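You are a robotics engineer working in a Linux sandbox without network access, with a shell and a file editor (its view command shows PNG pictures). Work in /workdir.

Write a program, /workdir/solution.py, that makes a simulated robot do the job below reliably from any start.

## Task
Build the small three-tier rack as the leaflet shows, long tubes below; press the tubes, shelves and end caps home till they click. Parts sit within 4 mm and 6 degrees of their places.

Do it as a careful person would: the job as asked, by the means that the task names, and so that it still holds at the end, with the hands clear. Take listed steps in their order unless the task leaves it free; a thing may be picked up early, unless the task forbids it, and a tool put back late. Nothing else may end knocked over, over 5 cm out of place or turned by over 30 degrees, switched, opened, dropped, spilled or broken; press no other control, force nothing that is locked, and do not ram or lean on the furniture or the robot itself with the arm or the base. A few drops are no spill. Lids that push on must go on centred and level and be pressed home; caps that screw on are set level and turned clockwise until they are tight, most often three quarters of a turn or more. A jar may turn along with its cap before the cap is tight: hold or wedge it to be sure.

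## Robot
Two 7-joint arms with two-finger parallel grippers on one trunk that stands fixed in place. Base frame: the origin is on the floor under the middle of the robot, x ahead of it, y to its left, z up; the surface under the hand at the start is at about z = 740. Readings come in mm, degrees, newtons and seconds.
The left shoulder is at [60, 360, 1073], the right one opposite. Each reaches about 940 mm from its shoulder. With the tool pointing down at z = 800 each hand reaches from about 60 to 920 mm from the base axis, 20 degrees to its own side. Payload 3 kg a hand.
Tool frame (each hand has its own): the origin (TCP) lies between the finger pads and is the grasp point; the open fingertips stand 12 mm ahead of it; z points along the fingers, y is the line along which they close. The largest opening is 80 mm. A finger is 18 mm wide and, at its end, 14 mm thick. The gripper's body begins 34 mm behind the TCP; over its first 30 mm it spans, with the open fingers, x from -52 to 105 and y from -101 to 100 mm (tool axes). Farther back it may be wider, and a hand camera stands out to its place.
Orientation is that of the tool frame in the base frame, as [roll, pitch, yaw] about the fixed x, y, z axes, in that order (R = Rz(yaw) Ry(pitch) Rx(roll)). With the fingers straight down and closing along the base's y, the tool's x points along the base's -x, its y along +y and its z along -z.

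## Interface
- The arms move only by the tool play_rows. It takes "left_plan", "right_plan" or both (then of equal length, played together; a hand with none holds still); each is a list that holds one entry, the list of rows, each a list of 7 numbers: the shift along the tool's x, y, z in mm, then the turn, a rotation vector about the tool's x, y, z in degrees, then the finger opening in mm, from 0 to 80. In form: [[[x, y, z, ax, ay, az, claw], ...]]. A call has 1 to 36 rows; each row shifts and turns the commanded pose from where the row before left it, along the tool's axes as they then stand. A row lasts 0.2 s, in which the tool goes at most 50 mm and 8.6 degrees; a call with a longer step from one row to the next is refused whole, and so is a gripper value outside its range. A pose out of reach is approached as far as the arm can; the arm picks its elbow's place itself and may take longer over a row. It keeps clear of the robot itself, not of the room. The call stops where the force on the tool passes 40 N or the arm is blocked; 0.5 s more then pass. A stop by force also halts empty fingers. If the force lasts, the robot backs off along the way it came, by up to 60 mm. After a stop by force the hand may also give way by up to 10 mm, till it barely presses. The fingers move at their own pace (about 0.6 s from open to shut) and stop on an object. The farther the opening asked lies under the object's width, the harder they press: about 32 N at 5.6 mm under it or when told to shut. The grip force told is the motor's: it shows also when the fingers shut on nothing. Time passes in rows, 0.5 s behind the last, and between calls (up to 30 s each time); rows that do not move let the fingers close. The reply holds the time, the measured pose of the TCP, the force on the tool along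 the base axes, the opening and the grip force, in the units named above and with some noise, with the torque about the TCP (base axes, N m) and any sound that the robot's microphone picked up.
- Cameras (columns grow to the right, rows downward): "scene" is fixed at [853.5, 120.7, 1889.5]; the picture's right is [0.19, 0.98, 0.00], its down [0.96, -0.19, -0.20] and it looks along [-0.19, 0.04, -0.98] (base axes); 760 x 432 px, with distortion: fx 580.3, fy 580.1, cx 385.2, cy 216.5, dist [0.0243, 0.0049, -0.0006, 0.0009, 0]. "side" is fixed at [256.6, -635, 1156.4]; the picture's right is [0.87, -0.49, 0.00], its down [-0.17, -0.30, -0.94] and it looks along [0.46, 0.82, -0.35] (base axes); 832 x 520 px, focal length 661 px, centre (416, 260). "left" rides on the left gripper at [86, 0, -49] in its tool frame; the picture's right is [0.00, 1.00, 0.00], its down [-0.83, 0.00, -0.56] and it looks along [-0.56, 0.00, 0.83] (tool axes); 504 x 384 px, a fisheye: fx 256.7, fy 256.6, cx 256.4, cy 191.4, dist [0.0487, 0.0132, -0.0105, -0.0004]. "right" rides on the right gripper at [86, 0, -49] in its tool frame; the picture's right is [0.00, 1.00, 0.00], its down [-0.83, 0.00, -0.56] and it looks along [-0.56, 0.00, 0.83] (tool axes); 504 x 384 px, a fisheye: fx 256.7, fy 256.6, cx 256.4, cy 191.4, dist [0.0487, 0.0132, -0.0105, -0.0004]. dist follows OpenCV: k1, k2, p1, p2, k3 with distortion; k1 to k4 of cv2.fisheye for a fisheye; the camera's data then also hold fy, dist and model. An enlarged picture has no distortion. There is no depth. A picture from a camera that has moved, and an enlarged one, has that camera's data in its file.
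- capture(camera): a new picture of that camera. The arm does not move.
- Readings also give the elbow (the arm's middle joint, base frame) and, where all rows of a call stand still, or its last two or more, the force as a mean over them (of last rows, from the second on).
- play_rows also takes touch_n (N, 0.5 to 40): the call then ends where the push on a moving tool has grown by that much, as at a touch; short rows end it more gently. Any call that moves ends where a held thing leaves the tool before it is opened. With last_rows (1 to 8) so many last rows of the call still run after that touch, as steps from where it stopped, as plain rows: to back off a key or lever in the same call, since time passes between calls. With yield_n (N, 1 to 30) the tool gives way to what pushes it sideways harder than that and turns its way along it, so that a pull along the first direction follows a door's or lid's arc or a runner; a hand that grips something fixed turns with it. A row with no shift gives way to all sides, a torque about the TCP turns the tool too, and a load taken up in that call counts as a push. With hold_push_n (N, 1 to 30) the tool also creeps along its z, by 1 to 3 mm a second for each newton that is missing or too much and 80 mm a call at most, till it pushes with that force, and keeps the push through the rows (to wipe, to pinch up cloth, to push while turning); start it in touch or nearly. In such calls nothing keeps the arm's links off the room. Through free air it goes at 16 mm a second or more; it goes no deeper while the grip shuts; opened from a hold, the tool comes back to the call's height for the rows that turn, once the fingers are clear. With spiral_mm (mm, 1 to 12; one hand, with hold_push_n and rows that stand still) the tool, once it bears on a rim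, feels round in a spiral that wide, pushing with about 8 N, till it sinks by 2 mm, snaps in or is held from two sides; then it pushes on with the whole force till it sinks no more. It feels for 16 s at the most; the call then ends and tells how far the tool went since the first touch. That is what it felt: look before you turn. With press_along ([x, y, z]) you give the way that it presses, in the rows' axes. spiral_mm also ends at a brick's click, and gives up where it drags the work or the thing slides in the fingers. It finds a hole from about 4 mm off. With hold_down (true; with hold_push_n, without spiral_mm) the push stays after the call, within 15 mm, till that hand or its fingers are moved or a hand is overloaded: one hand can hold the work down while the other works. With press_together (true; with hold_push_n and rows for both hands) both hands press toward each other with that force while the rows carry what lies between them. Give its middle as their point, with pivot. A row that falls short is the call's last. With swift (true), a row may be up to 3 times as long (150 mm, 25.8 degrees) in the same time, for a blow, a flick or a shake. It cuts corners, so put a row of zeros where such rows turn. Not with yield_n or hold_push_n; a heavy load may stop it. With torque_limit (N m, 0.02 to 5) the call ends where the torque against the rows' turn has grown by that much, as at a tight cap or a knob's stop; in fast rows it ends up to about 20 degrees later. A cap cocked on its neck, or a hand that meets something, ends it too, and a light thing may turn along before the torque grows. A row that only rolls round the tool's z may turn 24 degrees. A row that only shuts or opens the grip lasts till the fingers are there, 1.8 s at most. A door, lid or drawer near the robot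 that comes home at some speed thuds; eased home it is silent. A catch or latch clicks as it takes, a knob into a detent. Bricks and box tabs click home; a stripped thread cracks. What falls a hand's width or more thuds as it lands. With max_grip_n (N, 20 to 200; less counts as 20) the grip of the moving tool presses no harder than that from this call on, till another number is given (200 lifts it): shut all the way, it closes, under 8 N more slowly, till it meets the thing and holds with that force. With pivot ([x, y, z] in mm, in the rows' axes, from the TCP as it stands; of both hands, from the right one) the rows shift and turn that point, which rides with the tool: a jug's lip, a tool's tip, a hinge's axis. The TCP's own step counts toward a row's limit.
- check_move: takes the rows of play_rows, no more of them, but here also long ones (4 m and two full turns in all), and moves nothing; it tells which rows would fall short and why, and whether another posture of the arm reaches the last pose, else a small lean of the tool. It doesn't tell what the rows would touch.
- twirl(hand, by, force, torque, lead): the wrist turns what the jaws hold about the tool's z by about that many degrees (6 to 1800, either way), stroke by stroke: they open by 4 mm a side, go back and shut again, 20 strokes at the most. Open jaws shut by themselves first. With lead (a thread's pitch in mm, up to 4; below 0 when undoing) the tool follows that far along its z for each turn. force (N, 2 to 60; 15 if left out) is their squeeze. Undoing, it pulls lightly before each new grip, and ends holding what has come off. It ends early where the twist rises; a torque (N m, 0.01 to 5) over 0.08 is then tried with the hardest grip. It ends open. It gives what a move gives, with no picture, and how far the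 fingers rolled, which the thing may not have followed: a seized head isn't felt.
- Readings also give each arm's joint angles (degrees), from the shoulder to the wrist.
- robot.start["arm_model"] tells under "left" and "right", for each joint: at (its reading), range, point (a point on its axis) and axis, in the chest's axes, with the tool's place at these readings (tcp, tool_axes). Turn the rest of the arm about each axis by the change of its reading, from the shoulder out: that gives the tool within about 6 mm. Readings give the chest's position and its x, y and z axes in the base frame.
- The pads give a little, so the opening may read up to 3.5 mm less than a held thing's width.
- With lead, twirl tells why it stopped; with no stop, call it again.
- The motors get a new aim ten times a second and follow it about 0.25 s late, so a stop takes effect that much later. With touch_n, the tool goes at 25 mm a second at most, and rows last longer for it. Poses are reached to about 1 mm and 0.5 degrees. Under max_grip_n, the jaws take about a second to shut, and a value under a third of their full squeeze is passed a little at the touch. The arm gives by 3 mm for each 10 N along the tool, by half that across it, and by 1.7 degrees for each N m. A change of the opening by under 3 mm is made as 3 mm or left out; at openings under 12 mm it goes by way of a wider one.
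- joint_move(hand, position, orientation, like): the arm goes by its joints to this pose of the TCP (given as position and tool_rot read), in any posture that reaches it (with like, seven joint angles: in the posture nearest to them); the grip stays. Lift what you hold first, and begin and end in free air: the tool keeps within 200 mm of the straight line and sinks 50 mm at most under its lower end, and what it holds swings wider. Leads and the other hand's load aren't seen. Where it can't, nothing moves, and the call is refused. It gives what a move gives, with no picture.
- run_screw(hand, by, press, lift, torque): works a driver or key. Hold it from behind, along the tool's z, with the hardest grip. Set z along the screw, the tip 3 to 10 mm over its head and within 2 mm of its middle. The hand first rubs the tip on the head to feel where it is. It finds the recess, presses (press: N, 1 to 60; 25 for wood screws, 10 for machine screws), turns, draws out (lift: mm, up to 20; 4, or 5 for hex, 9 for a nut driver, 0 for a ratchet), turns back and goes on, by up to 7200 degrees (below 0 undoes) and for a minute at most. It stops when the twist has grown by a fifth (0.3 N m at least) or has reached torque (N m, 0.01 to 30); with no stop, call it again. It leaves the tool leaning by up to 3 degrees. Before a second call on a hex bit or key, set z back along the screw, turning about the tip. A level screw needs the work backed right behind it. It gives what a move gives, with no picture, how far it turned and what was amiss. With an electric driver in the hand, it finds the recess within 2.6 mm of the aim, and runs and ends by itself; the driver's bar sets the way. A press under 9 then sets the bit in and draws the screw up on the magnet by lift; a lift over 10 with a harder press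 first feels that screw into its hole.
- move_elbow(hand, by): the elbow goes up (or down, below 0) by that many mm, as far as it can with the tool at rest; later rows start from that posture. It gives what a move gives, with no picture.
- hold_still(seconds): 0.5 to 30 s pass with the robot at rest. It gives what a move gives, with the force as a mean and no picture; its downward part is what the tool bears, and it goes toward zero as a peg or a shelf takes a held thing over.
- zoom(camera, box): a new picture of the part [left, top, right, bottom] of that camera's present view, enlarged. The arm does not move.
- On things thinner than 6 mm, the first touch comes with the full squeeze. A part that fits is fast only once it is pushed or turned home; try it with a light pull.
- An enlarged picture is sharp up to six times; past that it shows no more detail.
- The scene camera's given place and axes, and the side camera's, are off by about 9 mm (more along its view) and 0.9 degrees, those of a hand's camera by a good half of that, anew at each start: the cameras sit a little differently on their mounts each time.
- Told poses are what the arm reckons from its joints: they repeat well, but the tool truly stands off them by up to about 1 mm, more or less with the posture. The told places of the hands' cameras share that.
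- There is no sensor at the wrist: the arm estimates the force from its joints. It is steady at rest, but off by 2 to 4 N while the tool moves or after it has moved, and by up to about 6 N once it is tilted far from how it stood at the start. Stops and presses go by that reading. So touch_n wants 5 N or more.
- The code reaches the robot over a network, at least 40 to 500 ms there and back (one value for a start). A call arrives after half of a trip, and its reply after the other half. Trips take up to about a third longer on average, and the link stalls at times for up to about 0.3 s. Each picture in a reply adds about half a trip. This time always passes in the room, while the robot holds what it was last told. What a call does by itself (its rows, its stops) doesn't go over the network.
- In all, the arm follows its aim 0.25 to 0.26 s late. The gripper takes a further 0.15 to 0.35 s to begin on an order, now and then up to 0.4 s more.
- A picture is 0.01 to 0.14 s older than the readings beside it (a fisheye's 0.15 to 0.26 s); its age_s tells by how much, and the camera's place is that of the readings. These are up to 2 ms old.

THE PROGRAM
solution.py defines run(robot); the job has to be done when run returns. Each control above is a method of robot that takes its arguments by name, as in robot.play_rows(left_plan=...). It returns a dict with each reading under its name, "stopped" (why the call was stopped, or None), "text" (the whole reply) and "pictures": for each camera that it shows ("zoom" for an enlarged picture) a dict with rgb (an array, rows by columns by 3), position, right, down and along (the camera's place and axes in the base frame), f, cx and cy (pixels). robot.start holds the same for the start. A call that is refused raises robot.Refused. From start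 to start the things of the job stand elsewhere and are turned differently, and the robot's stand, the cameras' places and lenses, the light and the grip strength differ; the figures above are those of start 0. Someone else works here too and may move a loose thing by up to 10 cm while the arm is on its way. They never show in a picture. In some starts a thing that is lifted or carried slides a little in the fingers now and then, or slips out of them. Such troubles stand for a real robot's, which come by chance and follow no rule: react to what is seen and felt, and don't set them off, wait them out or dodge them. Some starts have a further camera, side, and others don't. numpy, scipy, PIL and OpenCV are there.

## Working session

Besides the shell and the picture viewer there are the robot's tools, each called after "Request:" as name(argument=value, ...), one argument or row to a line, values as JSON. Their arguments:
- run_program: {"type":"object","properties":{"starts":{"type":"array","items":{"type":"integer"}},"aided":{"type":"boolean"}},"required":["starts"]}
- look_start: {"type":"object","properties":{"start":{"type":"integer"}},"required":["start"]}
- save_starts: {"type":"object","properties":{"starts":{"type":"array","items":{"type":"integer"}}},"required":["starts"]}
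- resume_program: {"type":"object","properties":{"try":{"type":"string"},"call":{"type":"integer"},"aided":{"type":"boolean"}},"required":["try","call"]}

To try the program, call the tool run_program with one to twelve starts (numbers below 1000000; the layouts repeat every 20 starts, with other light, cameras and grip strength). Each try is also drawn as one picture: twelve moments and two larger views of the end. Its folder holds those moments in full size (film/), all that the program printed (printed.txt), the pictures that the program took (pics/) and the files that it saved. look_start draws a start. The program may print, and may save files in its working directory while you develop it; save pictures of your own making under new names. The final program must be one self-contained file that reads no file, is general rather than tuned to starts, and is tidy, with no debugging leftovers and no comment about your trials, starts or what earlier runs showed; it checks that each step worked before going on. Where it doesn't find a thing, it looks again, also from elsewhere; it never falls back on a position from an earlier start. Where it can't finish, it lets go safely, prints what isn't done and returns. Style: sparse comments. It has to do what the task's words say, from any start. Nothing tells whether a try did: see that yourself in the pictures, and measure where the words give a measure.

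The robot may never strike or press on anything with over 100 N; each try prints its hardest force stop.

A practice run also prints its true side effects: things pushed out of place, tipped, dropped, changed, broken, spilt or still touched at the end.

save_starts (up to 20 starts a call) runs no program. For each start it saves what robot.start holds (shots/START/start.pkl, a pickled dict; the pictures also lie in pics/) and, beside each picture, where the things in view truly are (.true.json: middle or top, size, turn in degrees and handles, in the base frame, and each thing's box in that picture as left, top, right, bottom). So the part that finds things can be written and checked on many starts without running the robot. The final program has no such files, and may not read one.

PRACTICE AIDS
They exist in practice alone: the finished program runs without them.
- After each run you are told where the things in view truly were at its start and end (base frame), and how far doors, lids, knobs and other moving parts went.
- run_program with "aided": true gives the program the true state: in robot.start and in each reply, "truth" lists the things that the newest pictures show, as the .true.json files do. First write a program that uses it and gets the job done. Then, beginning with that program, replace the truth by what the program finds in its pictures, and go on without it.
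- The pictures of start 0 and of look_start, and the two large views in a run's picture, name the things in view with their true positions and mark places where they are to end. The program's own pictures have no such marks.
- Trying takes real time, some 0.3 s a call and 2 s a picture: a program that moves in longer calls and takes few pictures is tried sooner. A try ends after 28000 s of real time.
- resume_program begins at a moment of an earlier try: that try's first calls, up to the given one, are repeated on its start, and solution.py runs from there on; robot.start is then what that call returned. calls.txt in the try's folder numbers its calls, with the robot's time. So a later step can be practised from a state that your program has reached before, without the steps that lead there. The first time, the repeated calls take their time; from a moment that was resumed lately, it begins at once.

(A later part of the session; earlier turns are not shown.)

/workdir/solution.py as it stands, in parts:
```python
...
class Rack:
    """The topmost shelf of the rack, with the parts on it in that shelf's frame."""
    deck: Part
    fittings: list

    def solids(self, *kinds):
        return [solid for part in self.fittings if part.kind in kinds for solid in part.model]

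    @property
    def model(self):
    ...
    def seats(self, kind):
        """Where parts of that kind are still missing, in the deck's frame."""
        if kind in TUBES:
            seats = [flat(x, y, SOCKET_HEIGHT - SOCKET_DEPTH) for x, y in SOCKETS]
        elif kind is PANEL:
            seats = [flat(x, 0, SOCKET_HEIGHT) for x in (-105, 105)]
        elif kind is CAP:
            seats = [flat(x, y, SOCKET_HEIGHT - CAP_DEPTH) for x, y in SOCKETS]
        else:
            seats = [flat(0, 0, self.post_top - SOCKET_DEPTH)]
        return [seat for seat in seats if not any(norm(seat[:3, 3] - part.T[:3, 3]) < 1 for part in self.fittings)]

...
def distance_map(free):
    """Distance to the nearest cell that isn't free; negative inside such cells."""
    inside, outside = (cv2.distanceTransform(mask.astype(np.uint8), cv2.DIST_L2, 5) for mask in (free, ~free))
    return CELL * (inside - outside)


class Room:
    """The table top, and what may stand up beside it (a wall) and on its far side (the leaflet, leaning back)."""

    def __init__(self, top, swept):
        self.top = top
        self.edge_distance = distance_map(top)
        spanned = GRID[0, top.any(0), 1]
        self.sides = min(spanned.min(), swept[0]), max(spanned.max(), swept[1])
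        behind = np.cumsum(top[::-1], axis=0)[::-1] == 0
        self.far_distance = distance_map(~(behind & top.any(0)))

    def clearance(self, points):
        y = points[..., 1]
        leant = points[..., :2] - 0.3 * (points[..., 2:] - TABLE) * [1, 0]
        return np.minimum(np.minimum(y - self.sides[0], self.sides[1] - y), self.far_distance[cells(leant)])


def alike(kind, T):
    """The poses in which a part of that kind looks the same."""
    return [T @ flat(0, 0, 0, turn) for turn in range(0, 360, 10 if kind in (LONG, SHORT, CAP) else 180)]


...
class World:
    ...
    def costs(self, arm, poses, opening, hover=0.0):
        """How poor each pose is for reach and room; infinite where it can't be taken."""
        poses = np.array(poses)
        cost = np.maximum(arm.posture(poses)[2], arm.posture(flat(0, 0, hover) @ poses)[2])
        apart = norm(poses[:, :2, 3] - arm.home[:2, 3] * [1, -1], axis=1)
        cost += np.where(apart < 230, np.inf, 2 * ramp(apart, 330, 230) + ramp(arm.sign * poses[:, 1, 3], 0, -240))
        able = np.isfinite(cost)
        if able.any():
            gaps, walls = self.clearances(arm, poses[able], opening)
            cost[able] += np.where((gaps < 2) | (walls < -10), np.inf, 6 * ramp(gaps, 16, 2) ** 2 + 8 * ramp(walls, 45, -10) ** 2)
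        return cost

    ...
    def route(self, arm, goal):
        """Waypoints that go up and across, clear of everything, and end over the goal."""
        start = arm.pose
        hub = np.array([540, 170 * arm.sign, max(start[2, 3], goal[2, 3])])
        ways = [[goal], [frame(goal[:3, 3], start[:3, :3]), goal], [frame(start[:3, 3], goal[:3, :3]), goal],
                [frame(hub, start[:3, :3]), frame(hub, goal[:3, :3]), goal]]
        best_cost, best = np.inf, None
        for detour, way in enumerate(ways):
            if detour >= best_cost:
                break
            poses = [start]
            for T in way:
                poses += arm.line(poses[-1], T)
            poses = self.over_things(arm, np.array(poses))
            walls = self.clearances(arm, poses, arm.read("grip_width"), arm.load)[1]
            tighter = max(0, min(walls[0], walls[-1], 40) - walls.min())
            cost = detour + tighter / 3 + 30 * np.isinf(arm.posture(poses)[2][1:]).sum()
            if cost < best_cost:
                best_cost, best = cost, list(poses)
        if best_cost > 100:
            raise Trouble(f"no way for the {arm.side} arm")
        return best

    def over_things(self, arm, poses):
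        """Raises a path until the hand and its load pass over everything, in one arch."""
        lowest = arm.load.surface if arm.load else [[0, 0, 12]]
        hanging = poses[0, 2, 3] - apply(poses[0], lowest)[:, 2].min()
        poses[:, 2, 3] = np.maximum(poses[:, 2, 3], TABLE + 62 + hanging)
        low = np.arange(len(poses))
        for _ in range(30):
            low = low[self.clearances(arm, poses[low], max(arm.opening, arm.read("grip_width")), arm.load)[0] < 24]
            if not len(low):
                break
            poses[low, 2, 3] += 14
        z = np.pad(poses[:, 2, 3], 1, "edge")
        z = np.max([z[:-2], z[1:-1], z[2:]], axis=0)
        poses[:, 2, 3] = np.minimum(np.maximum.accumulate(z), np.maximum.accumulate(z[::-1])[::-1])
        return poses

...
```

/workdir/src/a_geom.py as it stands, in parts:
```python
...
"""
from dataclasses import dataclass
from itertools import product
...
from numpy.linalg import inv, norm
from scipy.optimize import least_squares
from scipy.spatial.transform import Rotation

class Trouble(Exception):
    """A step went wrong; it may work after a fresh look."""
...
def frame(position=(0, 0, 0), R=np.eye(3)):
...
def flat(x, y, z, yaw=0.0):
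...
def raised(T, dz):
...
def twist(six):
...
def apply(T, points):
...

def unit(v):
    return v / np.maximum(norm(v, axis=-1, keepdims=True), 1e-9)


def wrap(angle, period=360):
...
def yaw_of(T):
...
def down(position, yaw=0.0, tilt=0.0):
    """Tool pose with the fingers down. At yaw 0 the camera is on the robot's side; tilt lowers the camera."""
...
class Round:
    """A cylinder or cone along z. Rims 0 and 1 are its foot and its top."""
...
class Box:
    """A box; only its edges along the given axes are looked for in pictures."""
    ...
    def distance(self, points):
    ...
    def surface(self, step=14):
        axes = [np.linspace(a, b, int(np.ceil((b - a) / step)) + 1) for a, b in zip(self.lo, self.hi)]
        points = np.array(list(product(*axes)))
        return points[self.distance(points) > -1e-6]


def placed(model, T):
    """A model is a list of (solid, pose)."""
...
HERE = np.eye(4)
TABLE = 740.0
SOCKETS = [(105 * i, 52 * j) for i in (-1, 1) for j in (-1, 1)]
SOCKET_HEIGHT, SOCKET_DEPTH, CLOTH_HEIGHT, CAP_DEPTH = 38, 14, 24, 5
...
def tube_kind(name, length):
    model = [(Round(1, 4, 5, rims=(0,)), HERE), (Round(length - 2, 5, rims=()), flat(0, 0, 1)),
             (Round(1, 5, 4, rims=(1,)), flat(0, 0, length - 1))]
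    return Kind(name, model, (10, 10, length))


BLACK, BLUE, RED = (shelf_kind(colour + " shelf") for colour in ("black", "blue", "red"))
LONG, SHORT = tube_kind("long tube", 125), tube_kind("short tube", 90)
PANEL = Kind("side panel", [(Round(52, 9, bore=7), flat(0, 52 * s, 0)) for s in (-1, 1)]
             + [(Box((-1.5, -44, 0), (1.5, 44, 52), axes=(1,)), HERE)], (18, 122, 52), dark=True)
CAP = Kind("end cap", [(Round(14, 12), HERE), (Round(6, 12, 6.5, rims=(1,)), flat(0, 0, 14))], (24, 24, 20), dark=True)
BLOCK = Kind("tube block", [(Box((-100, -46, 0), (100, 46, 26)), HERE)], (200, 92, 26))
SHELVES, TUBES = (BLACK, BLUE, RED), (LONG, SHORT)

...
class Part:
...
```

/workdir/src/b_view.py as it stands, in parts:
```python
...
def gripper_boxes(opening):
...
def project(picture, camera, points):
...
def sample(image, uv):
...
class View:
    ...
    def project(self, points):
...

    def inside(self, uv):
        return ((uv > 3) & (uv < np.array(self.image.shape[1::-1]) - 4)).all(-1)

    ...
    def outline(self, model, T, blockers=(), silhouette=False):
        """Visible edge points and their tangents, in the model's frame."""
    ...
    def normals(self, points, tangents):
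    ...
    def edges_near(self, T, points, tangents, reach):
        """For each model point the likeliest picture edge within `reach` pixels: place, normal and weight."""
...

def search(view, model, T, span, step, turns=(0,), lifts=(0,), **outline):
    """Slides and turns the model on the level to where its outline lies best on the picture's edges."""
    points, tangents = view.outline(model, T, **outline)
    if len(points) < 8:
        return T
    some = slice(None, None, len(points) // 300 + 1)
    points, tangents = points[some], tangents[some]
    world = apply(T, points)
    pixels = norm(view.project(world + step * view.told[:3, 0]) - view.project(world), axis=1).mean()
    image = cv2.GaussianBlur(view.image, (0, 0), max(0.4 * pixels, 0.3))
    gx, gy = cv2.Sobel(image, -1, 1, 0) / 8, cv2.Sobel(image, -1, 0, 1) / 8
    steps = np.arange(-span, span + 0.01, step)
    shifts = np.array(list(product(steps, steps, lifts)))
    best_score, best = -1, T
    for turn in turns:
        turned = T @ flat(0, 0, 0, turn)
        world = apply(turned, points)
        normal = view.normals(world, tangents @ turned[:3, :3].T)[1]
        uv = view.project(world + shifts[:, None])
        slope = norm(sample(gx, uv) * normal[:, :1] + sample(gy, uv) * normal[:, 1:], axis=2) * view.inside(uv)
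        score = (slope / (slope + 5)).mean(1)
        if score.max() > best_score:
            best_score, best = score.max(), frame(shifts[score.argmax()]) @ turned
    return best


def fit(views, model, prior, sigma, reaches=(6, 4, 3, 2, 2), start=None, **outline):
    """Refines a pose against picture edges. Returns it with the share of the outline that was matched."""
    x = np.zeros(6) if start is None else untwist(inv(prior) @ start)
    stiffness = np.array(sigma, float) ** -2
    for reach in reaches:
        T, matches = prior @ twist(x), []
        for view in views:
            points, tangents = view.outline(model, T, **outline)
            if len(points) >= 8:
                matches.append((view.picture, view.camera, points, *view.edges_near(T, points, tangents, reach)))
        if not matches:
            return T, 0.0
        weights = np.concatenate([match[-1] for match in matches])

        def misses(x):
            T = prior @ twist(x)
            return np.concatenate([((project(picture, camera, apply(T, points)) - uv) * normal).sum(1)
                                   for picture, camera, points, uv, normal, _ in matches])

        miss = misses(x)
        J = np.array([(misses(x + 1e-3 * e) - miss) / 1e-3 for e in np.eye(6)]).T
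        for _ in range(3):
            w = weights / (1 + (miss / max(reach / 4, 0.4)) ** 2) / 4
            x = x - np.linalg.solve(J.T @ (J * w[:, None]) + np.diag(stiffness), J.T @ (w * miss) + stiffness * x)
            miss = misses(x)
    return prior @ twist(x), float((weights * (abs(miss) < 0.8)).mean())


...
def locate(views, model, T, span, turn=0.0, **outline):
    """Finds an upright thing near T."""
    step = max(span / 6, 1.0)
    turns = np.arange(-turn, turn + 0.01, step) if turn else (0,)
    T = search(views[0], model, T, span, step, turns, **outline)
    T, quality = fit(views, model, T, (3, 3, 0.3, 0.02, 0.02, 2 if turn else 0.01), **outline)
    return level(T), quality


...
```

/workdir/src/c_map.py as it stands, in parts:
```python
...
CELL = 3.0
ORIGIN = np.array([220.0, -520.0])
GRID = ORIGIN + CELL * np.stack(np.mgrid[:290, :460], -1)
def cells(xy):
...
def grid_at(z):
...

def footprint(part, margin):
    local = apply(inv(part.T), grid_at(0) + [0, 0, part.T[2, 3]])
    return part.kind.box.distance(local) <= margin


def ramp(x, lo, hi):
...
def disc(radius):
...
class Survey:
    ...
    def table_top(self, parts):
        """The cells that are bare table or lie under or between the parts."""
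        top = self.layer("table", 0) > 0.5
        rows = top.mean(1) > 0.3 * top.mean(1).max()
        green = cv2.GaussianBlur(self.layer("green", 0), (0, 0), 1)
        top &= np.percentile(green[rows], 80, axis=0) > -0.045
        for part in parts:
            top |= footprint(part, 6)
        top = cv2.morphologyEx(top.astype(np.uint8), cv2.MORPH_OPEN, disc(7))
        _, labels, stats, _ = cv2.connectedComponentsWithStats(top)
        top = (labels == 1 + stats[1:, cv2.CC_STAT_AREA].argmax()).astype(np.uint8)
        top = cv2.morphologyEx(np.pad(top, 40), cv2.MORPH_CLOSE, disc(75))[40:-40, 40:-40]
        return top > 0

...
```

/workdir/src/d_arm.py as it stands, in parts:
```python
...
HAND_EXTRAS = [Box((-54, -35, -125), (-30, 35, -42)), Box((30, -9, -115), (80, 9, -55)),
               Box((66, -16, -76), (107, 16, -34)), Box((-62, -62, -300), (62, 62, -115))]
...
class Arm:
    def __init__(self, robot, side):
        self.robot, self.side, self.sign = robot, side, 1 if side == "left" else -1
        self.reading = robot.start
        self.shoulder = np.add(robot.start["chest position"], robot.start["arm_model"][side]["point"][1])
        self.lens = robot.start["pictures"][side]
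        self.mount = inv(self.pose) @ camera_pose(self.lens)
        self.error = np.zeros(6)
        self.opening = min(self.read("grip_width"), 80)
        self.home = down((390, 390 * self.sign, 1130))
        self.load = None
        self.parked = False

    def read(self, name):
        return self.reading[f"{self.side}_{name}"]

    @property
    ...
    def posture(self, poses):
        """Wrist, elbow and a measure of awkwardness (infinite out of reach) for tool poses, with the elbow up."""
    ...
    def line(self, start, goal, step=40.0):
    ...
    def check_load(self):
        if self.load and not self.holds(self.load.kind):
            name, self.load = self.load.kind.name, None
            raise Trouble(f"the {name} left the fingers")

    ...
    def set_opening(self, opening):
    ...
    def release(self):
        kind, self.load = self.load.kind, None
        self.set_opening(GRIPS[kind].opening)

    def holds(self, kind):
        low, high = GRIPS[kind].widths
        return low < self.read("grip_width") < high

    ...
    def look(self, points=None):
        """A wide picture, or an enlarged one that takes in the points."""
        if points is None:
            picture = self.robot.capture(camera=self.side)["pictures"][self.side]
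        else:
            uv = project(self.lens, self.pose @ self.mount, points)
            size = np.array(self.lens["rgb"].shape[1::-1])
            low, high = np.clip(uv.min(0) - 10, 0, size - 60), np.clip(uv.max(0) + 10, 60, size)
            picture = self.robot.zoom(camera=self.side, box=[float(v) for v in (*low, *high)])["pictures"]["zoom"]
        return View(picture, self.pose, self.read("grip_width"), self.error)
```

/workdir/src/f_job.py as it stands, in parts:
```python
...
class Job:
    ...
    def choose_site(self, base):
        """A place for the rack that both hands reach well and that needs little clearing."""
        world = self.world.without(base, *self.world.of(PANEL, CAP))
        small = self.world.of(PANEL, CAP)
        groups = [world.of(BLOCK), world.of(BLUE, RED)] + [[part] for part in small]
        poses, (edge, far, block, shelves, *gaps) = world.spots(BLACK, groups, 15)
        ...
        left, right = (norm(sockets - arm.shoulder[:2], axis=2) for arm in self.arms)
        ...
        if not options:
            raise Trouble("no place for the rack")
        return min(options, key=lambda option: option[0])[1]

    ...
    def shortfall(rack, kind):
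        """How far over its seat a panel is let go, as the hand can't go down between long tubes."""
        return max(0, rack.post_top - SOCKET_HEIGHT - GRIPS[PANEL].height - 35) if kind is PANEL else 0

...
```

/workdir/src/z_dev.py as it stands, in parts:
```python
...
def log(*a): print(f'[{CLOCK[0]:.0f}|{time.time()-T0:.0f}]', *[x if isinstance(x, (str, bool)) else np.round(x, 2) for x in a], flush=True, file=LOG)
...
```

View /workdir/v/t.png

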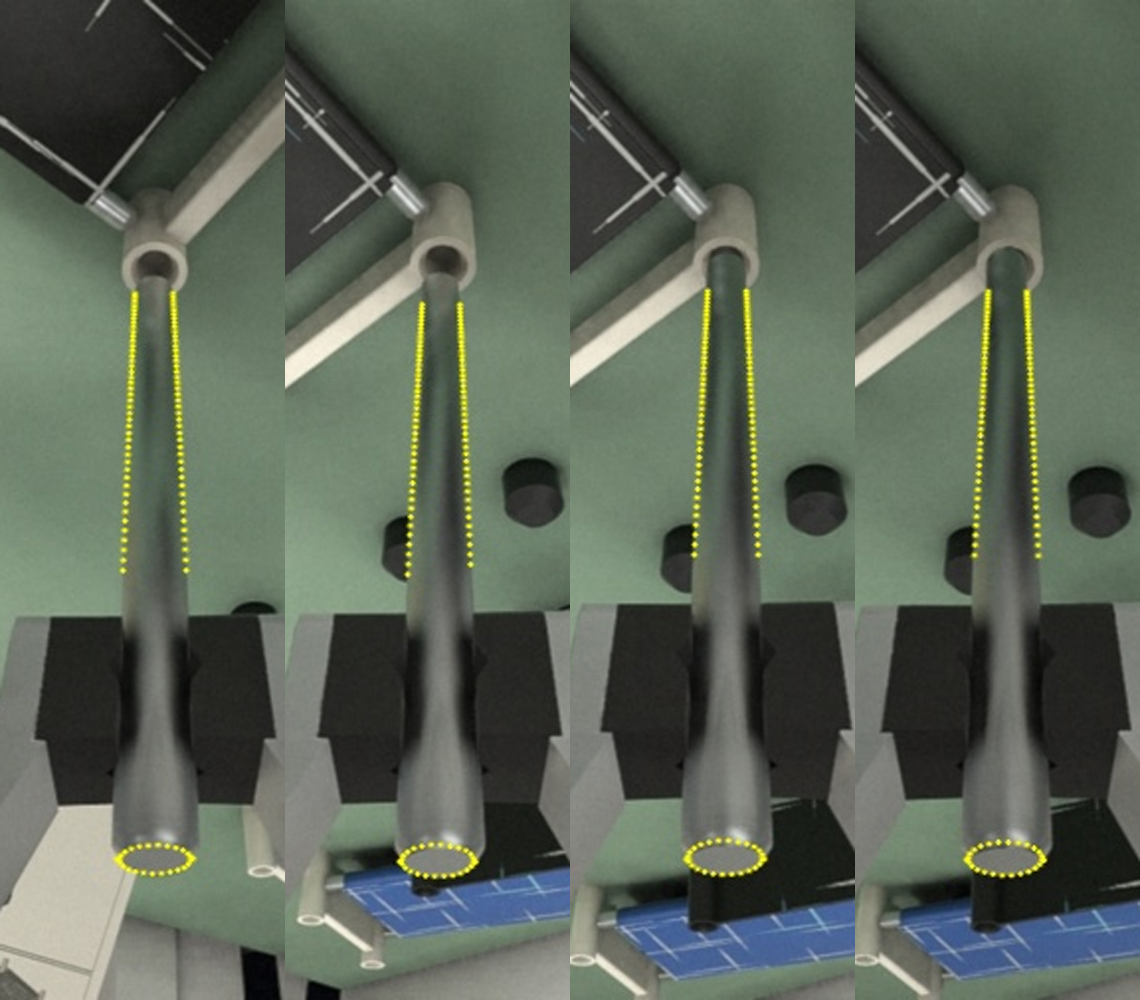

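```bash
cd /workdir; cp -r src /tmp/src_v1; cat > src/e_plan.py <<'E'

# ---------------------------------------------------------------- what stands where

@dataclass(eq=False)
class Grip:
    spot: tuple
    yaws: tuple
    opening: float
    widths: tuple
    hover: float


GRIPS = {PANEL: Grip((0, 0, 46), (90,), 30, (1.2, 4.5), 70), CAP: Grip((0, 0, 15), (90,), 42, (20, 25), 55),
         **{kind: Grip((105, 0, 24), (-90, 90), 13, (5.5, 9.5), 65) for kind in SHELVES},
         **{kind: Grip((0, 0, kind.height - 15), (90,), 30, (7, 11), 45) for kind in TUBES}}
BY_SLEEVE = Grip((0, 52, 44), (60, 90, 120, 240, 270, 300), 34, (15, 19.5), 70)


def alike(kind, T):
    """The poses in which a part of that kind looks the same."""
    return np.array([T @ flat(0, 0, 0, turn) for turn in range(0, 360, 10 if kind in ROUND else 180)])


def grasps(part, grip, tilt=0):
    return np.concatenate([alike(part.kind, part.T) @ down(grip.spot, yaw, tilt) for yaw in grip.yaws])


@dataclass
class Rack:
    """The topmost shelf of the rack, with the parts on it in that shelf's frame."""
    deck: Part
    fittings: tuple = ()

    def solids(self, *kinds):
        return [solid for part in self.fittings if part.kind in kinds for solid in part.model]

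    @property
    def model(self):
        return self.deck.kind.model + self.solids(LONG, SHORT)

    @property
    def clutter(self):
        return placed(self.solids(PANEL, CAP), self.deck.T)

    @property
    def surface(self):
        boxes = [Box((-114, -61, TABLE - self.deck.T[2, 3]), (114, 61, CLOTH_HEIGHT))]
        boxes += [Box((x - 7, y - 7, CLOTH_HEIGHT), (x + 7, y + 7, SOCKET_HEIGHT)) for x, y in SOCKETS]
        return apply(self.deck.T, np.vstack([box.surface() for box in boxes] + [part.surface for part in self.fittings]))

    @property
    def post_top(self):
        return max(part.T[2, 3] + part.kind.height for part in self.fittings)

    def seats(self, kind):
        """Where parts of that kind are still missing, in the deck's frame."""
        if kind in TUBES:
            seats = [flat(x, y, SOCKET_HEIGHT - SOCKET_DEPTH) for x, y in SOCKETS]
        elif kind is PANEL:
            seats = [flat(x, 0, SOCKET_HEIGHT) for x in (-105, 105)]
        elif kind is CAP:
            seats = [flat(x, y, SOCKET_HEIGHT - CAP_DEPTH) for x, y in SOCKETS]
        else:
            seats = [flat(0, 0, self.post_top - SOCKET_DEPTH)]
        return [seat for seat in seats if not any(norm(seat[:3, 3] - part.T[:3, 3]) < 1 for part in self.fittings)]

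    def entry(self, kind):
        """How far over its seat a part first meets the rack."""
        return self.post_top - SOCKET_HEIGHT if kind is PANEL else CAP_DEPTH if kind is CAP else SOCKET_DEPTH

    def shortfall(self, kind):
        """How far over its seat a panel is let go, as the hand can't go down between long tubes."""
        return max(0, self.entry(kind) - GRIPS[PANEL].spot[2] - 35) if kind is PANEL else 0

    def goal(self, kind, seat):
        return raised(self.deck.T @ seat, self.shortfall(kind))

    def plus(self, kind, seat):
        if kind in SHELVES:
            return Rack(Part(kind, self.deck.T @ seat))
        return Rack(self.deck, (*self.fittings, Part(kind, seat)))


def distance_map(free):
    """Distance to the nearest cell that isn't free; negative inside such cells."""
    inside, outside = (cv2.distanceTransform(mask.astype(np.uint8), cv2.DIST_L2, 5) for mask in (free, ~free))
    return CELL * (inside - outside)


class Room:
    """The table top, and what may stand up beside it (a wall) and on its far side (the leaflet, leaning back)."""

    def __init__(self, top, swept):
        self.top = top
        self.edge_distance = distance_map(top)
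        spanned = GRID[0, top.any(0), 1]
        self.sides = min(spanned.min(), swept[0]), max(spanned.max(), swept[1])
        behind = np.cumsum(top[::-1], axis=0)[::-1] == 0
        self.far_distance = distance_map(~(behind & top.any(0)))
        self.known_spots = {}

    def clearance(self, points):
        y = points[..., 1]
        leant = points[..., :2] - 0.3 * (points[..., 2:] - TABLE) * [1, 0]
        return np.minimum(np.minimum(y - self.sides[0], self.sides[1] - y), self.far_distance[cells(leant)])

    def spots(self, kind, *groups):
        """Level poses all over the table, with their distances from its edge, its far side and each group of parts."""
        if kind not in self.known_spots:
            poses = np.array([flat(x, y, TABLE, turn) for x, y in GRID[::6, ::6][self.edge_distance[::6, ::6] > 25]
                              for turn in ((0,) if kind is CAP else range(0, 180, 15)) if 340 < x < 840])
            covered = cells(apply_each(poses, kind.surface[kind.surface[:, 2] == 0]))
            inside = self.edge_distance[covered].min(1) > 20
            self.known_spots[kind] = poses[inside], (covered[0][inside], covered[1][inside])
        poses, covered = self.known_spots[kind]
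        fields = [self.edge_distance, self.far_distance] + [distance_map(~footprint(group, 0)) for group in groups]
        return poses, [field[covered].min(1) for field in fields]


@dataclass
class World:
    room: Room
    parts: list
    rack: Rack = None

    def of(self, *kinds):
        return [part for part in self.parts if part.kind in kinds]

    def without(self, *parts):
        return World(self.room, [part for part in self.parts if part not in parts], self.rack)

    def with_rack(self, rack):
        return World(self.room, self.parts, rack)

    def with_part(self, part):
        """The world once that part is set down; the black shelf then is the rack."""
        if part.kind is BLACK:
            return self.with_rack(Rack(part))
        return World(self.room, self.parts + [part], self.rack)

    def clearances(self, arm, poses, opening, load=None):
        """For each tool pose the gap (up to 30) to the things on the table, and the gap to the room."""
        things = np.vstack([thing.surface for thing in self.parts + [self.rack] if thing] + [[0, 0, 0]])
        solids = [(box, HERE) for box in gripper_boxes(opening) + HAND_EXTRAS]
        solids += [(load.kind.box, load.T)] if load else []
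        corners = np.vstack([apply(pose, box.corners()) for box, pose in solids])
        reached, balls = apply_each(poses, corners), arm.balls(poses)
        near = things[((things > reached.min((0, 1)) - 30) & (things < reached.max((0, 1)) + 30)).all(1)]
        local = apply_each(inv(poses), near)
        close = ((local > corners.min(0) - 30) & (local < corners.max(0) + 30)).all(2)
        gaps = np.full(close.shape, 30.0)
        gaps[close] = np.min([box.distance(apply(inv(pose), local[close])) for box, pose in solids], axis=0)
        forearm = KDTree(things).query(balls[:, :3])[0].min(1) - 72
        walls = np.minimum(self.room.clearance(reached).min(1), self.room.clearance(balls[:, :2]).min(1) - 60)
        return np.minimum(gaps.min(1, initial=30), forearm), walls

    def costs(self, arm, poses, opening, hover=0.0):
        """How poor each pose is for reach and room; infinite where it can't be taken."""
        poses = np.array(poses)
        cost = np.maximum(arm.posture(poses)[2], arm.posture(flat(0, 0, hover) @ poses)[2])
        apart = norm(poses[:, :2, 3] - arm.home[:2, 3] * [1, -1], axis=1)
        cost += np.where(apart < 230, np.inf, 2 * ramp(apart, 330, 230) + ramp(arm.sign * poses[:, 1, 3], 0, -240))
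        able = np.isfinite(cost)
        if able.any():
            gaps, walls = self.clearances(arm, poses[able], opening)
            cost[able] += np.where((gaps < 2) | (walls < -10), np.inf,
                                   6 * ramp(gaps, 16, 2) ** 2 + 8 * ramp(walls, 45, -10) ** 2)
        return cost

    def take_cost(self, arm, part):
        grip = GRIPS[part.kind]
        return self.costs(arm, grasps(part, grip), grip.opening, grip.hover).min()

    def best_goal(self, arm, load, goal, grip):
        """The cost of bringing a load (in the tool's frame) to the goal, and the best of the poses that look alike."""
        goals = alike(load.kind, goal)
        cost = self.costs(arm, goals @ inv(load.T), grip.opening, hover=50)
        return cost.min(), goals[cost.argmin()]

    def route(self, arm, goal):
        """Waypoints that go up and across, clear of everything, and end over the goal."""
        start = arm.pose
        hub = np.array([540, 170 * arm.sign, max(start[2, 3], goal[2, 3])])
        ways = [[goal], [frame(goal[:3, 3], start[:3, :3]), goal], [frame(start[:3, 3], goal[:3, :3]), goal],
                [frame(hub, start[:3, :3]), frame(hub, goal[:3, :3]), goal]]
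        best_cost, best = np.inf, None
        for detour, way in enumerate(ways):
            if detour >= best_cost:
                break
            poses = [start]
            for T in way:
                poses += arm.line(poses[-1], T)
            poses = self.over_things(arm, np.array(poses))
            walls = self.clearances(arm, poses, arm.read("grip_width"), arm.load)[1]
            tighter = max(0, min(walls[0], walls[-1], 40) - walls.min())
            cost = detour + tighter / 3 + 30 * np.isinf(arm.posture(poses)[2][1:]).sum()
            if cost < best_cost:
                best_cost, best = cost, list(poses)
        if best_cost > 100:
            raise Trouble(f"no way for the {arm.side} arm")
        return best

    def over_things(self, arm, poses):
        """Raises a path until the hand and its load pass over everything, in one arch."""
        lowest = arm.load.surface if arm.load else [[0, 0, 12]]
        hanging = poses[0, 2, 3] - apply(poses[0], lowest)[:, 2].min()
        poses[:, 2, 3] = np.maximum(poses[:, 2, 3], TABLE + 62 + hanging)
        low = np.arange(len(poses))
        for _ in range(30):
            low = low[self.clearances(arm, poses[low], max(arm.opening, arm.read("grip_width")), arm.load)[0] < 24]
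            if not len(low):
                break
            poses[low, 2, 3] += 14
        z = np.pad(poses[:, 2, 3], 1, "edge")
        z = np.max([z[:-2], z[1:-1], z[2:]], axis=0)
        poses[:, 2, 3] = np.minimum(np.maximum.accumulate(z), np.maximum.accumulate(z[::-1])[::-1])
        return poses


# ---------------------------------------------------------------- planning

TILTS = (0, 8, -8, 15, -15, 20, -20, 25, -25, 30)


@dataclass
class Move:
    """One hand takes a part to `goal`: onto a seat of the rack, or, with no seat, onto the table."""
    cost: float = np.inf
    arm: Arm = None
    part: Part = None
    grip: Grip = None
    grasp: np.ndarray = None
    goal: np.ndarray = None
    seat: np.ndarray = None

    def __bool__(self):
        return bool(np.isfinite(self.cost))

    def __lt__(self, other):
        return self.cost < other.cost


class Slot:
    """A seat for a panel or cap, in the world as it will be when its turn comes."""

    def __init__(self, arms, world, kind, seat, due):
        self.arms, self.world, self.kind, self.seat, self.due = arms, world, kind, seat, due
        load = Part(kind, inv(grasps(Part(kind, HERE), GRIPS[kind])[0]))
        costs = [world.best_goal(arm, load, world.rack.goal(kind, seat), GRIPS[kind])[0] for arm in arms]
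        self.extras = np.minimum(costs, 50) - min(*costs, 50)

    def strain(self, part, T):
        """How much harder than need be it is to fill this seat with the part if that stands at T."""
        others = self.world.without(part)
        return min(50, *(others.take_cost(arm, Part(self.kind, T)) + extra for arm, extra in zip(self.arms, self.extras)))


def spread_out(poses, cost, count, apart):
    """Indices of the cheapest poses, leaving out those much like an earlier one."""
    cost = cost.copy()
    while count and np.isfinite(cost.min(initial=np.inf)):
        k, count = cost.argmin(), count - 1
        yield k
        near = norm(poses[:, :2, 3] - poses[k, :2, 3], axis=1) < apart
        cost[near] += np.where(abs(wrap(yaw_of(poses[near]) - yaw_of(poses[k]), 180)) < 25, np.inf, 0.7)


class Planner:
    def __init__(self, arms):
        self.arms = arms

    def move(self, world, part, goal, seat=None, arms=None):
        """The best hand and grasp for bringing the part to the goal."""
        kind, others, best = part.kind, world.without(part), Move()
        grips = [GRIPS[kind]] + [BY_SLEEVE] * (kind is PANEL and seat is None)
        for grip, tilt, arm in product(grips, TILTS, arms or self.arms):
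            extra = abs(tilt) / (10 if kind in TUBES else 4) + 3 * (grip is BY_SLEEVE)
            if extra >= best.cost:
                continue
            options = grasps(part, grip, tilt)
            costs = others.costs(arm, options, grip.opening, grip.hover) + extra
            for k in np.argsort(costs)[:1 if kind in ROUND else 4]:
                if costs[k] < best.cost:
                    cost = costs[k] + others.best_goal(arm, Part(kind, inv(options[k]) @ part.T), goal, grip)[0]
                    best = min(best, Move(cost, arm, part, grip, options[k], goal, seat))
        return best

    def pairing(self, world, todo):
        """Gives each panel and cap the slot that suits it. Returns (part, slot, strain) for each."""
        rack, slots, pairs = world.rack, [], []
        for step, kind in enumerate(todo):
            if kind in (PANEL, CAP) and (step == 0 or todo[step - 1] is not kind):
                later = World(world.room, world.of(BLOCK, *todo[step:]), rack)
                slots += [Slot(self.arms, later, kind, seat, step == 0) for seat in rack.seats(kind)]
            rack = rack.plus(kind, rack.seats(kind)[0])
        for kind in (PANEL, CAP):
            parts, own = world.of(kind), [slot for slot in slots if slot.kind is kind]
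            if parts and own:
                strains = np.array([[slot.strain(part, part.T) for slot in own] for part in parts])
                pairs += [(parts[i], own[j], strains[i, j]) for i, j in zip(*linear_sum_assignment(strains))]
        return pairs

    def aside(self, world, part, slot, deck, most=np.inf):
        """Moves a panel or cap to a free spot, off the deck's place, from where its slot is easy to fill."""
        poses, (edge, far, apart, clear) = world.room.spots(part.kind, world.without(part).parts, [deck])
        rough = (4 * ramp(apart, 75, 25) + 4 * ramp(clear, 190, 70) + 2 * ramp(edge, 50, 20) + 3 * ramp(far, 130, 50)
                 + norm(poses[:, :2, 3] - part.xy, axis=1) / 400 + np.where((apart < 25) | (clear < 45), np.inf, 0))
        best = Move()
        for arm in self.arms:
            reach = norm(poses[:, :2, 3] - arm.shoulder[:2], axis=1)
            cost = rough + 3 * ramp(reach, 660, 790) + 3 * ramp(reach, 430, 340) + np.where(reach > 820, np.inf, 0)
            strains = {k: slot.strain(part, poses[k]) for k in spread_out(poses, cost, 20, 30)}
            for k in sorted((k for k in strains if strains[k] < most), key=lambda k: cost[k] + strains[k])[:3]:
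                extra = cost[k] / 2 + min(strains[k], 12)
                if extra < best.cost:
                    move = self.move(world, part, poses[k], arms=[arm])
                    best = min(best, replace(move, cost=move.cost + extra))
        return best

    def move_base(self, world, site, todo):
        """Clears the site, frees the black shelf if need be, and then brings it there."""
        base, deck = world.of(BLACK)[0], Part(BLACK, site)
        in_the_way = [part for part in world.of(PANEL, CAP)
                      if BLACK.box.distance(apply(inv(site), part.surface) * [1, 1, 0]).min() < 25]
        if not in_the_way:
            move = self.move(world, base, site)
            if move.cost < 7:
                return move
            in_the_way = [part for part in world.of(PANEL, CAP)
                          if self.move(world.without(part), base, site).cost < move.cost - 3]
            if not in_the_way:
                return move
        for part, slot, _ in self.pairing(world.without(base).with_part(deck), todo):
            move = part in in_the_way and self.aside(world, part, slot, deck)
            if move:
                return move
        return Move()

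    def next_move(self, world, site, todo):
        if not world.rack:
            return self.move_base(world, site, todo)
        kind, rack = todo[0], world.rack
        pairs = self.pairing(world, todo) if kind in (PANEL, CAP) or not rack.fittings else []
        for part, slot, strain in pairs:
            move = strain > 6 and self.aside(world, part, slot, rack.deck, min(strain - 3, 5))
            if move:
                return move
        choices = [[(part, slot.seat) for part, slot, _ in pairs if slot.due]]
        if kind in TUBES and world.of(kind):
            shoulder = min((arm.shoulder for arm in self.arms), key=lambda s: norm(s[:2] - world.of(kind)[0].xy))
            farthest = max(rack.seats(kind), key=lambda seat: norm((rack.deck.T @ seat)[:3, 3] - shoulder))
            choices.append(product(world.of(kind), [farthest]))
        for choice in choices + [product(world.of(kind), rack.seats(kind))]:
            move = min((self.move(world, part, rack.goal(kind, seat), seat) for part, seat in choice), default=Move())
            if move:
                return move
        return Move()

    def rehearse(self, world, site, todo, limit):
        """The number of parts that would be left over with the rack at that site, and the cost of the whole job."""
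        total = 0
        while todo and total < limit:
            move = self.next_move(world, site, todo)
            if not move:
                break
            total += 2 + move.cost + max(move.cost - 6, 0)
            world = world.without(move.part)
            if move.seat is None:
                world = world.with_part(Part(move.part.kind, move.goal))
            else:
                world, todo = world.with_rack(world.rack.plus(todo[0], move.seat)), todo[1:]
        return len(todo), total

    def choose_site(self, world, todo):
        """A place for the rack that both hands reach well and that needs little clearing."""
        base = world.of(BLACK)[0]
        groups = [world.of(BLOCK), world.of(BLUE, RED)] + [[part] for part in world.of(PANEL, CAP)]
        poses, (edge, far, block, shelves, *gaps) = world.room.spots(BLACK, *groups)
        sockets = apply_each(poses, [(x, y, 0) for x, y in SOCKETS])[..., :2]
        left, right = (norm(sockets - arm.shoulder[:2], axis=2) for arm in self.arms)
        cost = (6 * ramp(right.max(1), 700, 790) ** 2 + 4 * ramp(left.max(1), 700, 800) ** 2
                + 4 * ramp(np.minimum(left, right).min(1), 470, 380) + 5 * ramp(block, 130, 40) ** 2
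                + 4 * ramp(shelves, 120, 30) ** 2 + 2 * ramp(edge, 50, 20) + 4 * ramp(far, 170, 90)
                + sum(0.7 * ramp(gap, 90, 60) + 0.5 * (gap < 30) for gap in gaps)
                + norm(poses[:, :2, 3] - base.xy, axis=1) / 300 + abs(wrap(yaw_of(poses) - yaw_of(base.T), 180)) / 150)
        cost[(block < 35) | (shelves < 25) | (right.max(1) > 830) | (left.max(1) > 850)] = np.inf
        best, site = (np.inf, 400), None
        for tried, k in enumerate(spread_out(poses, cost, 16, 40)):
            if best[0] == 0 and tried >= (3 if best[1] < 130 else 6):
                break
            outcome = self.rehearse(world, poses[k], todo, 400 if best[0] else best[1])
            log('site', poses[k, :2, 3], yaw_of(poses[k]), cost[k], *outcome)
            if outcome < best:
                best, site = outcome, poses[k]
        if site is None:
            raise Trouble("no place for the rack")
        return site
E
python3 - <<'E'
def sub(f,a,b,n=1):
    s=open(f).read(); assert s.count(a)==n,(f,a,s.count(a)); open(f,'w').write(s.replace(a,b))
g='src/a_geom.py'
sub(g,'from dataclasses import dataclass','from dataclasses import dataclass, replace')
sub(g,'from scipy.optimize import least_squares\n','from scipy.optimize import least_squares, linear_sum_assignment\nfrom scipy.spatial import KDTree\n')
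sub(g,'def unit(v):','''def apply_each(poses, points):
    return np.asarray(points, float) @ poses[:, :3, :3].transpose(0, 2, 1) + poses[:, None, :3, 3]


def unit(v):''')
sub(g,'''        points = np.array(list(product(*axes)))
''','''        points = np.stack(np.meshgrid(*axes), -1).reshape(-1, 3)
''')
sub(g,'''    model = [(Round(1, 4, 5, rims=(0,)), HERE), (Round(length - 2, 5, rims=()), flat(0, 0, 1)),
             (Round(1, 5, 4, rims=(1,)), flat(0, 0, length - 1))]
''','''    model = [(Round(length - 2, 5, rims=(0,)), flat(0, 0, 1)), (Round(1, 5, 4, rims=(1,)), flat(0, 0, length - 1))]
''')
sub(g,'SHELVES, TUBES = (BLACK, BLUE, RED), (LONG, SHORT)','SHELVES, TUBES, ROUND = (BLACK, BLUE, RED), (LONG, SHORT), (LONG, SHORT, CAP)')
c='src/c_map.py'
sub(c,'''def footprint(part, margin):
    local = apply(inv(part.T), grid_at(0) + [0, 0, part.T[2, 3]])
    return part.kind.box.distance(local) <= margin
''','''def footprint(parts, margin):
    mask = np.zeros(GRID.shape[:2], np.uint8)
    for part in parts:
        corners = (apply(part.T, part.kind.box.corners())[:, :2] - ORIGIN) / CELL
        cv2.fillConvexPoly(mask, cv2.convexHull(np.int32(corners[:, ::-1].round())), 1)
    return cv2.dilate(mask, disc(margin)) > 0
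''')
sub(c,'''        for part in parts:
            top |= footprint(part, 6)
''','''        top |= footprint(parts, 6)
''')
sub(c,'''        for part in parts:
            allowed = allowed & ~footprint(part, 9)
''','''        allowed = allowed & ~footprint(parts, 9)
''')
v='src/b_view.py'
s=open(v).read()
a=s.index('def search(');b=s.index('def fit(')
s=s[:a]+'''def lattice(span, step):
    """Shifts in the plane z = 0."""
    steps = np.arange(-span, span + 0.01, step)
    return np.array(list(product(steps, steps, [0])))


def search(view, model, poses, shifts, step, **outline):
    """Among the shifted poses the one whose outline lies best on the picture's edges, blurred to suit the step."""
    T = poses[len(poses) // 2]
    points, tangents = view.outline(model, T, **outline)
    if len(points) < 8:
        return T
    some = slice(None, None, len(points) // 200 + 1)
    points, tangents = points[some], tangents[some]
    image = cv2.GaussianBlur(view.image, (0, 0), max(0.4 * step * view.scale(apply(T, points)).mean(), 0.3))
    slopes = np.dstack([cv2.Sobel(image, -1, 1, 0), cv2.Sobel(image, -1, 0, 1)]) / 8
    best_score, best = -1, T
    for pose in poses:
        world = apply(pose, points)
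        normal = view.normals(world, tangents @ pose[:3, :3].T)[1].astype(np.float32)
        uv = view.project(world + shifts[:, None])
        both = sample(slopes, uv)
        slope = norm(both[..., :3] * normal[:, :1] + both[..., 3:] * normal[:, 1:], axis=2) * view.inside(uv)
        score = (slope / (slope + 5)).mean(1)
        if score.max() > best_score:
            best_score, best = score.max(), frame(shifts[score.argmax()]) @ pose
    return best


def slide(view, model, T, span, step, turns=(0,), **outline):
    return search(view, model, [T @ flat(0, 0, 0, turn) for turn in turns], lattice(span, step), step, **outline)


'''+s[b:]
s=s.replace('''    T = search(views[0], model, T, span, step, turns, **outline)''','''    T = slide(views[0], model, T, span, step, turns, **outline)''')
s=s.replace('''                matches.append((view.picture, view.camera, points, *view.edges_near(T, points, tangents, reach)))
''','''                matches.append((view.picture, view.camera, points, *view.edges_near(T, points, tangents, reach)))
                scales.append(view.scale(apply(T, points)))
''').replace('T, matches = prior @ twist(x), []','T, matches, scales = prior @ twist(x), [], []')
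s=s.replace('float((weights * (abs(miss) < 0.8)).mean())','float((weights * (abs(miss) < np.maximum(0.8, 0.3 * np.concatenate(scales)))).mean())')
s=s.replace('''    def inside(self, uv):''','''    def scale(self, points):
        """Pixels per mm."""
        return self.picture["f"] / norm(points - self.eye, axis=-1)

    def inside(self, uv):''')
open(v,'w').write(s)
d='src/d_arm.py'
sub(d,'self.load = None\n        self.parked','self.load = self.grip = None\n        self.parked')
sub(d,'if self.load and not self.holds(self.load.kind):','if self.load and not self.holds():')
sub(d,'''        kind, self.load = self.load.kind, None
        self.set_opening(GRIPS[kind].opening)

    def holds(self, kind):
        low, high = GRIPS[kind].widths
''','''        self.load = None
        self.set_opening(self.grip.opening)

    def holds(self):
        low, high = self.grip.widths
''')
sub(d,'''            low, high = np.clip(uv.min(0) - 10, 0, size - 60), np.clip(uv.max(0) + 10, 60, size)
''','''            half = np.clip(np.ptp(uv, axis=0) / 2 + 10, 75, size / 2)
            middle = np.clip((uv.min(0) + uv.max(0)) / 2, half, size - half)
            low, high = np.clip([middle - half, middle + half], 0, size)
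''')
E
grep -n "footprint\|search(" src/*.py
```

```text
src/b_view.py:118:def search(view, model, poses, shifts, step, **outline):
src/b_view.py:142:    return search(view, model, [T @ flat(0, 0, 0, turn) for turn in turns], lattice(span, step), step, **outline)
src/c_map.py:18:def footprint(parts, margin):
src/c_map.py:162:        top |= footprint(parts, 6)
src/c_map.py:183:        allowed = allowed & ~footprint(parts, 9)
src/e_plan.py:116:        fields = [self.edge_distance, self.far_distance] + [distance_map(~footprint(group, 0)) for group in groups]
src/f_job.py:55:            taken |= footprint(rack.deck, 40)
src/f_job.py:63:                taken |= footprint(parts[-1], 40)
src/f_job.py:68:            allowed &= ~footprint(part, 8)
src/f_job.py:107:            guesses = [T] + [search(view, model, T, 14, 2, (-1.5, 0, 1.5), (lift,)) for lift in (-6, 0, 6)]
src/f_job.py:124:            T = search(view, model, rack.deck.T, 110, 5, range(-48, 49, 4), blockers=blockers)
```

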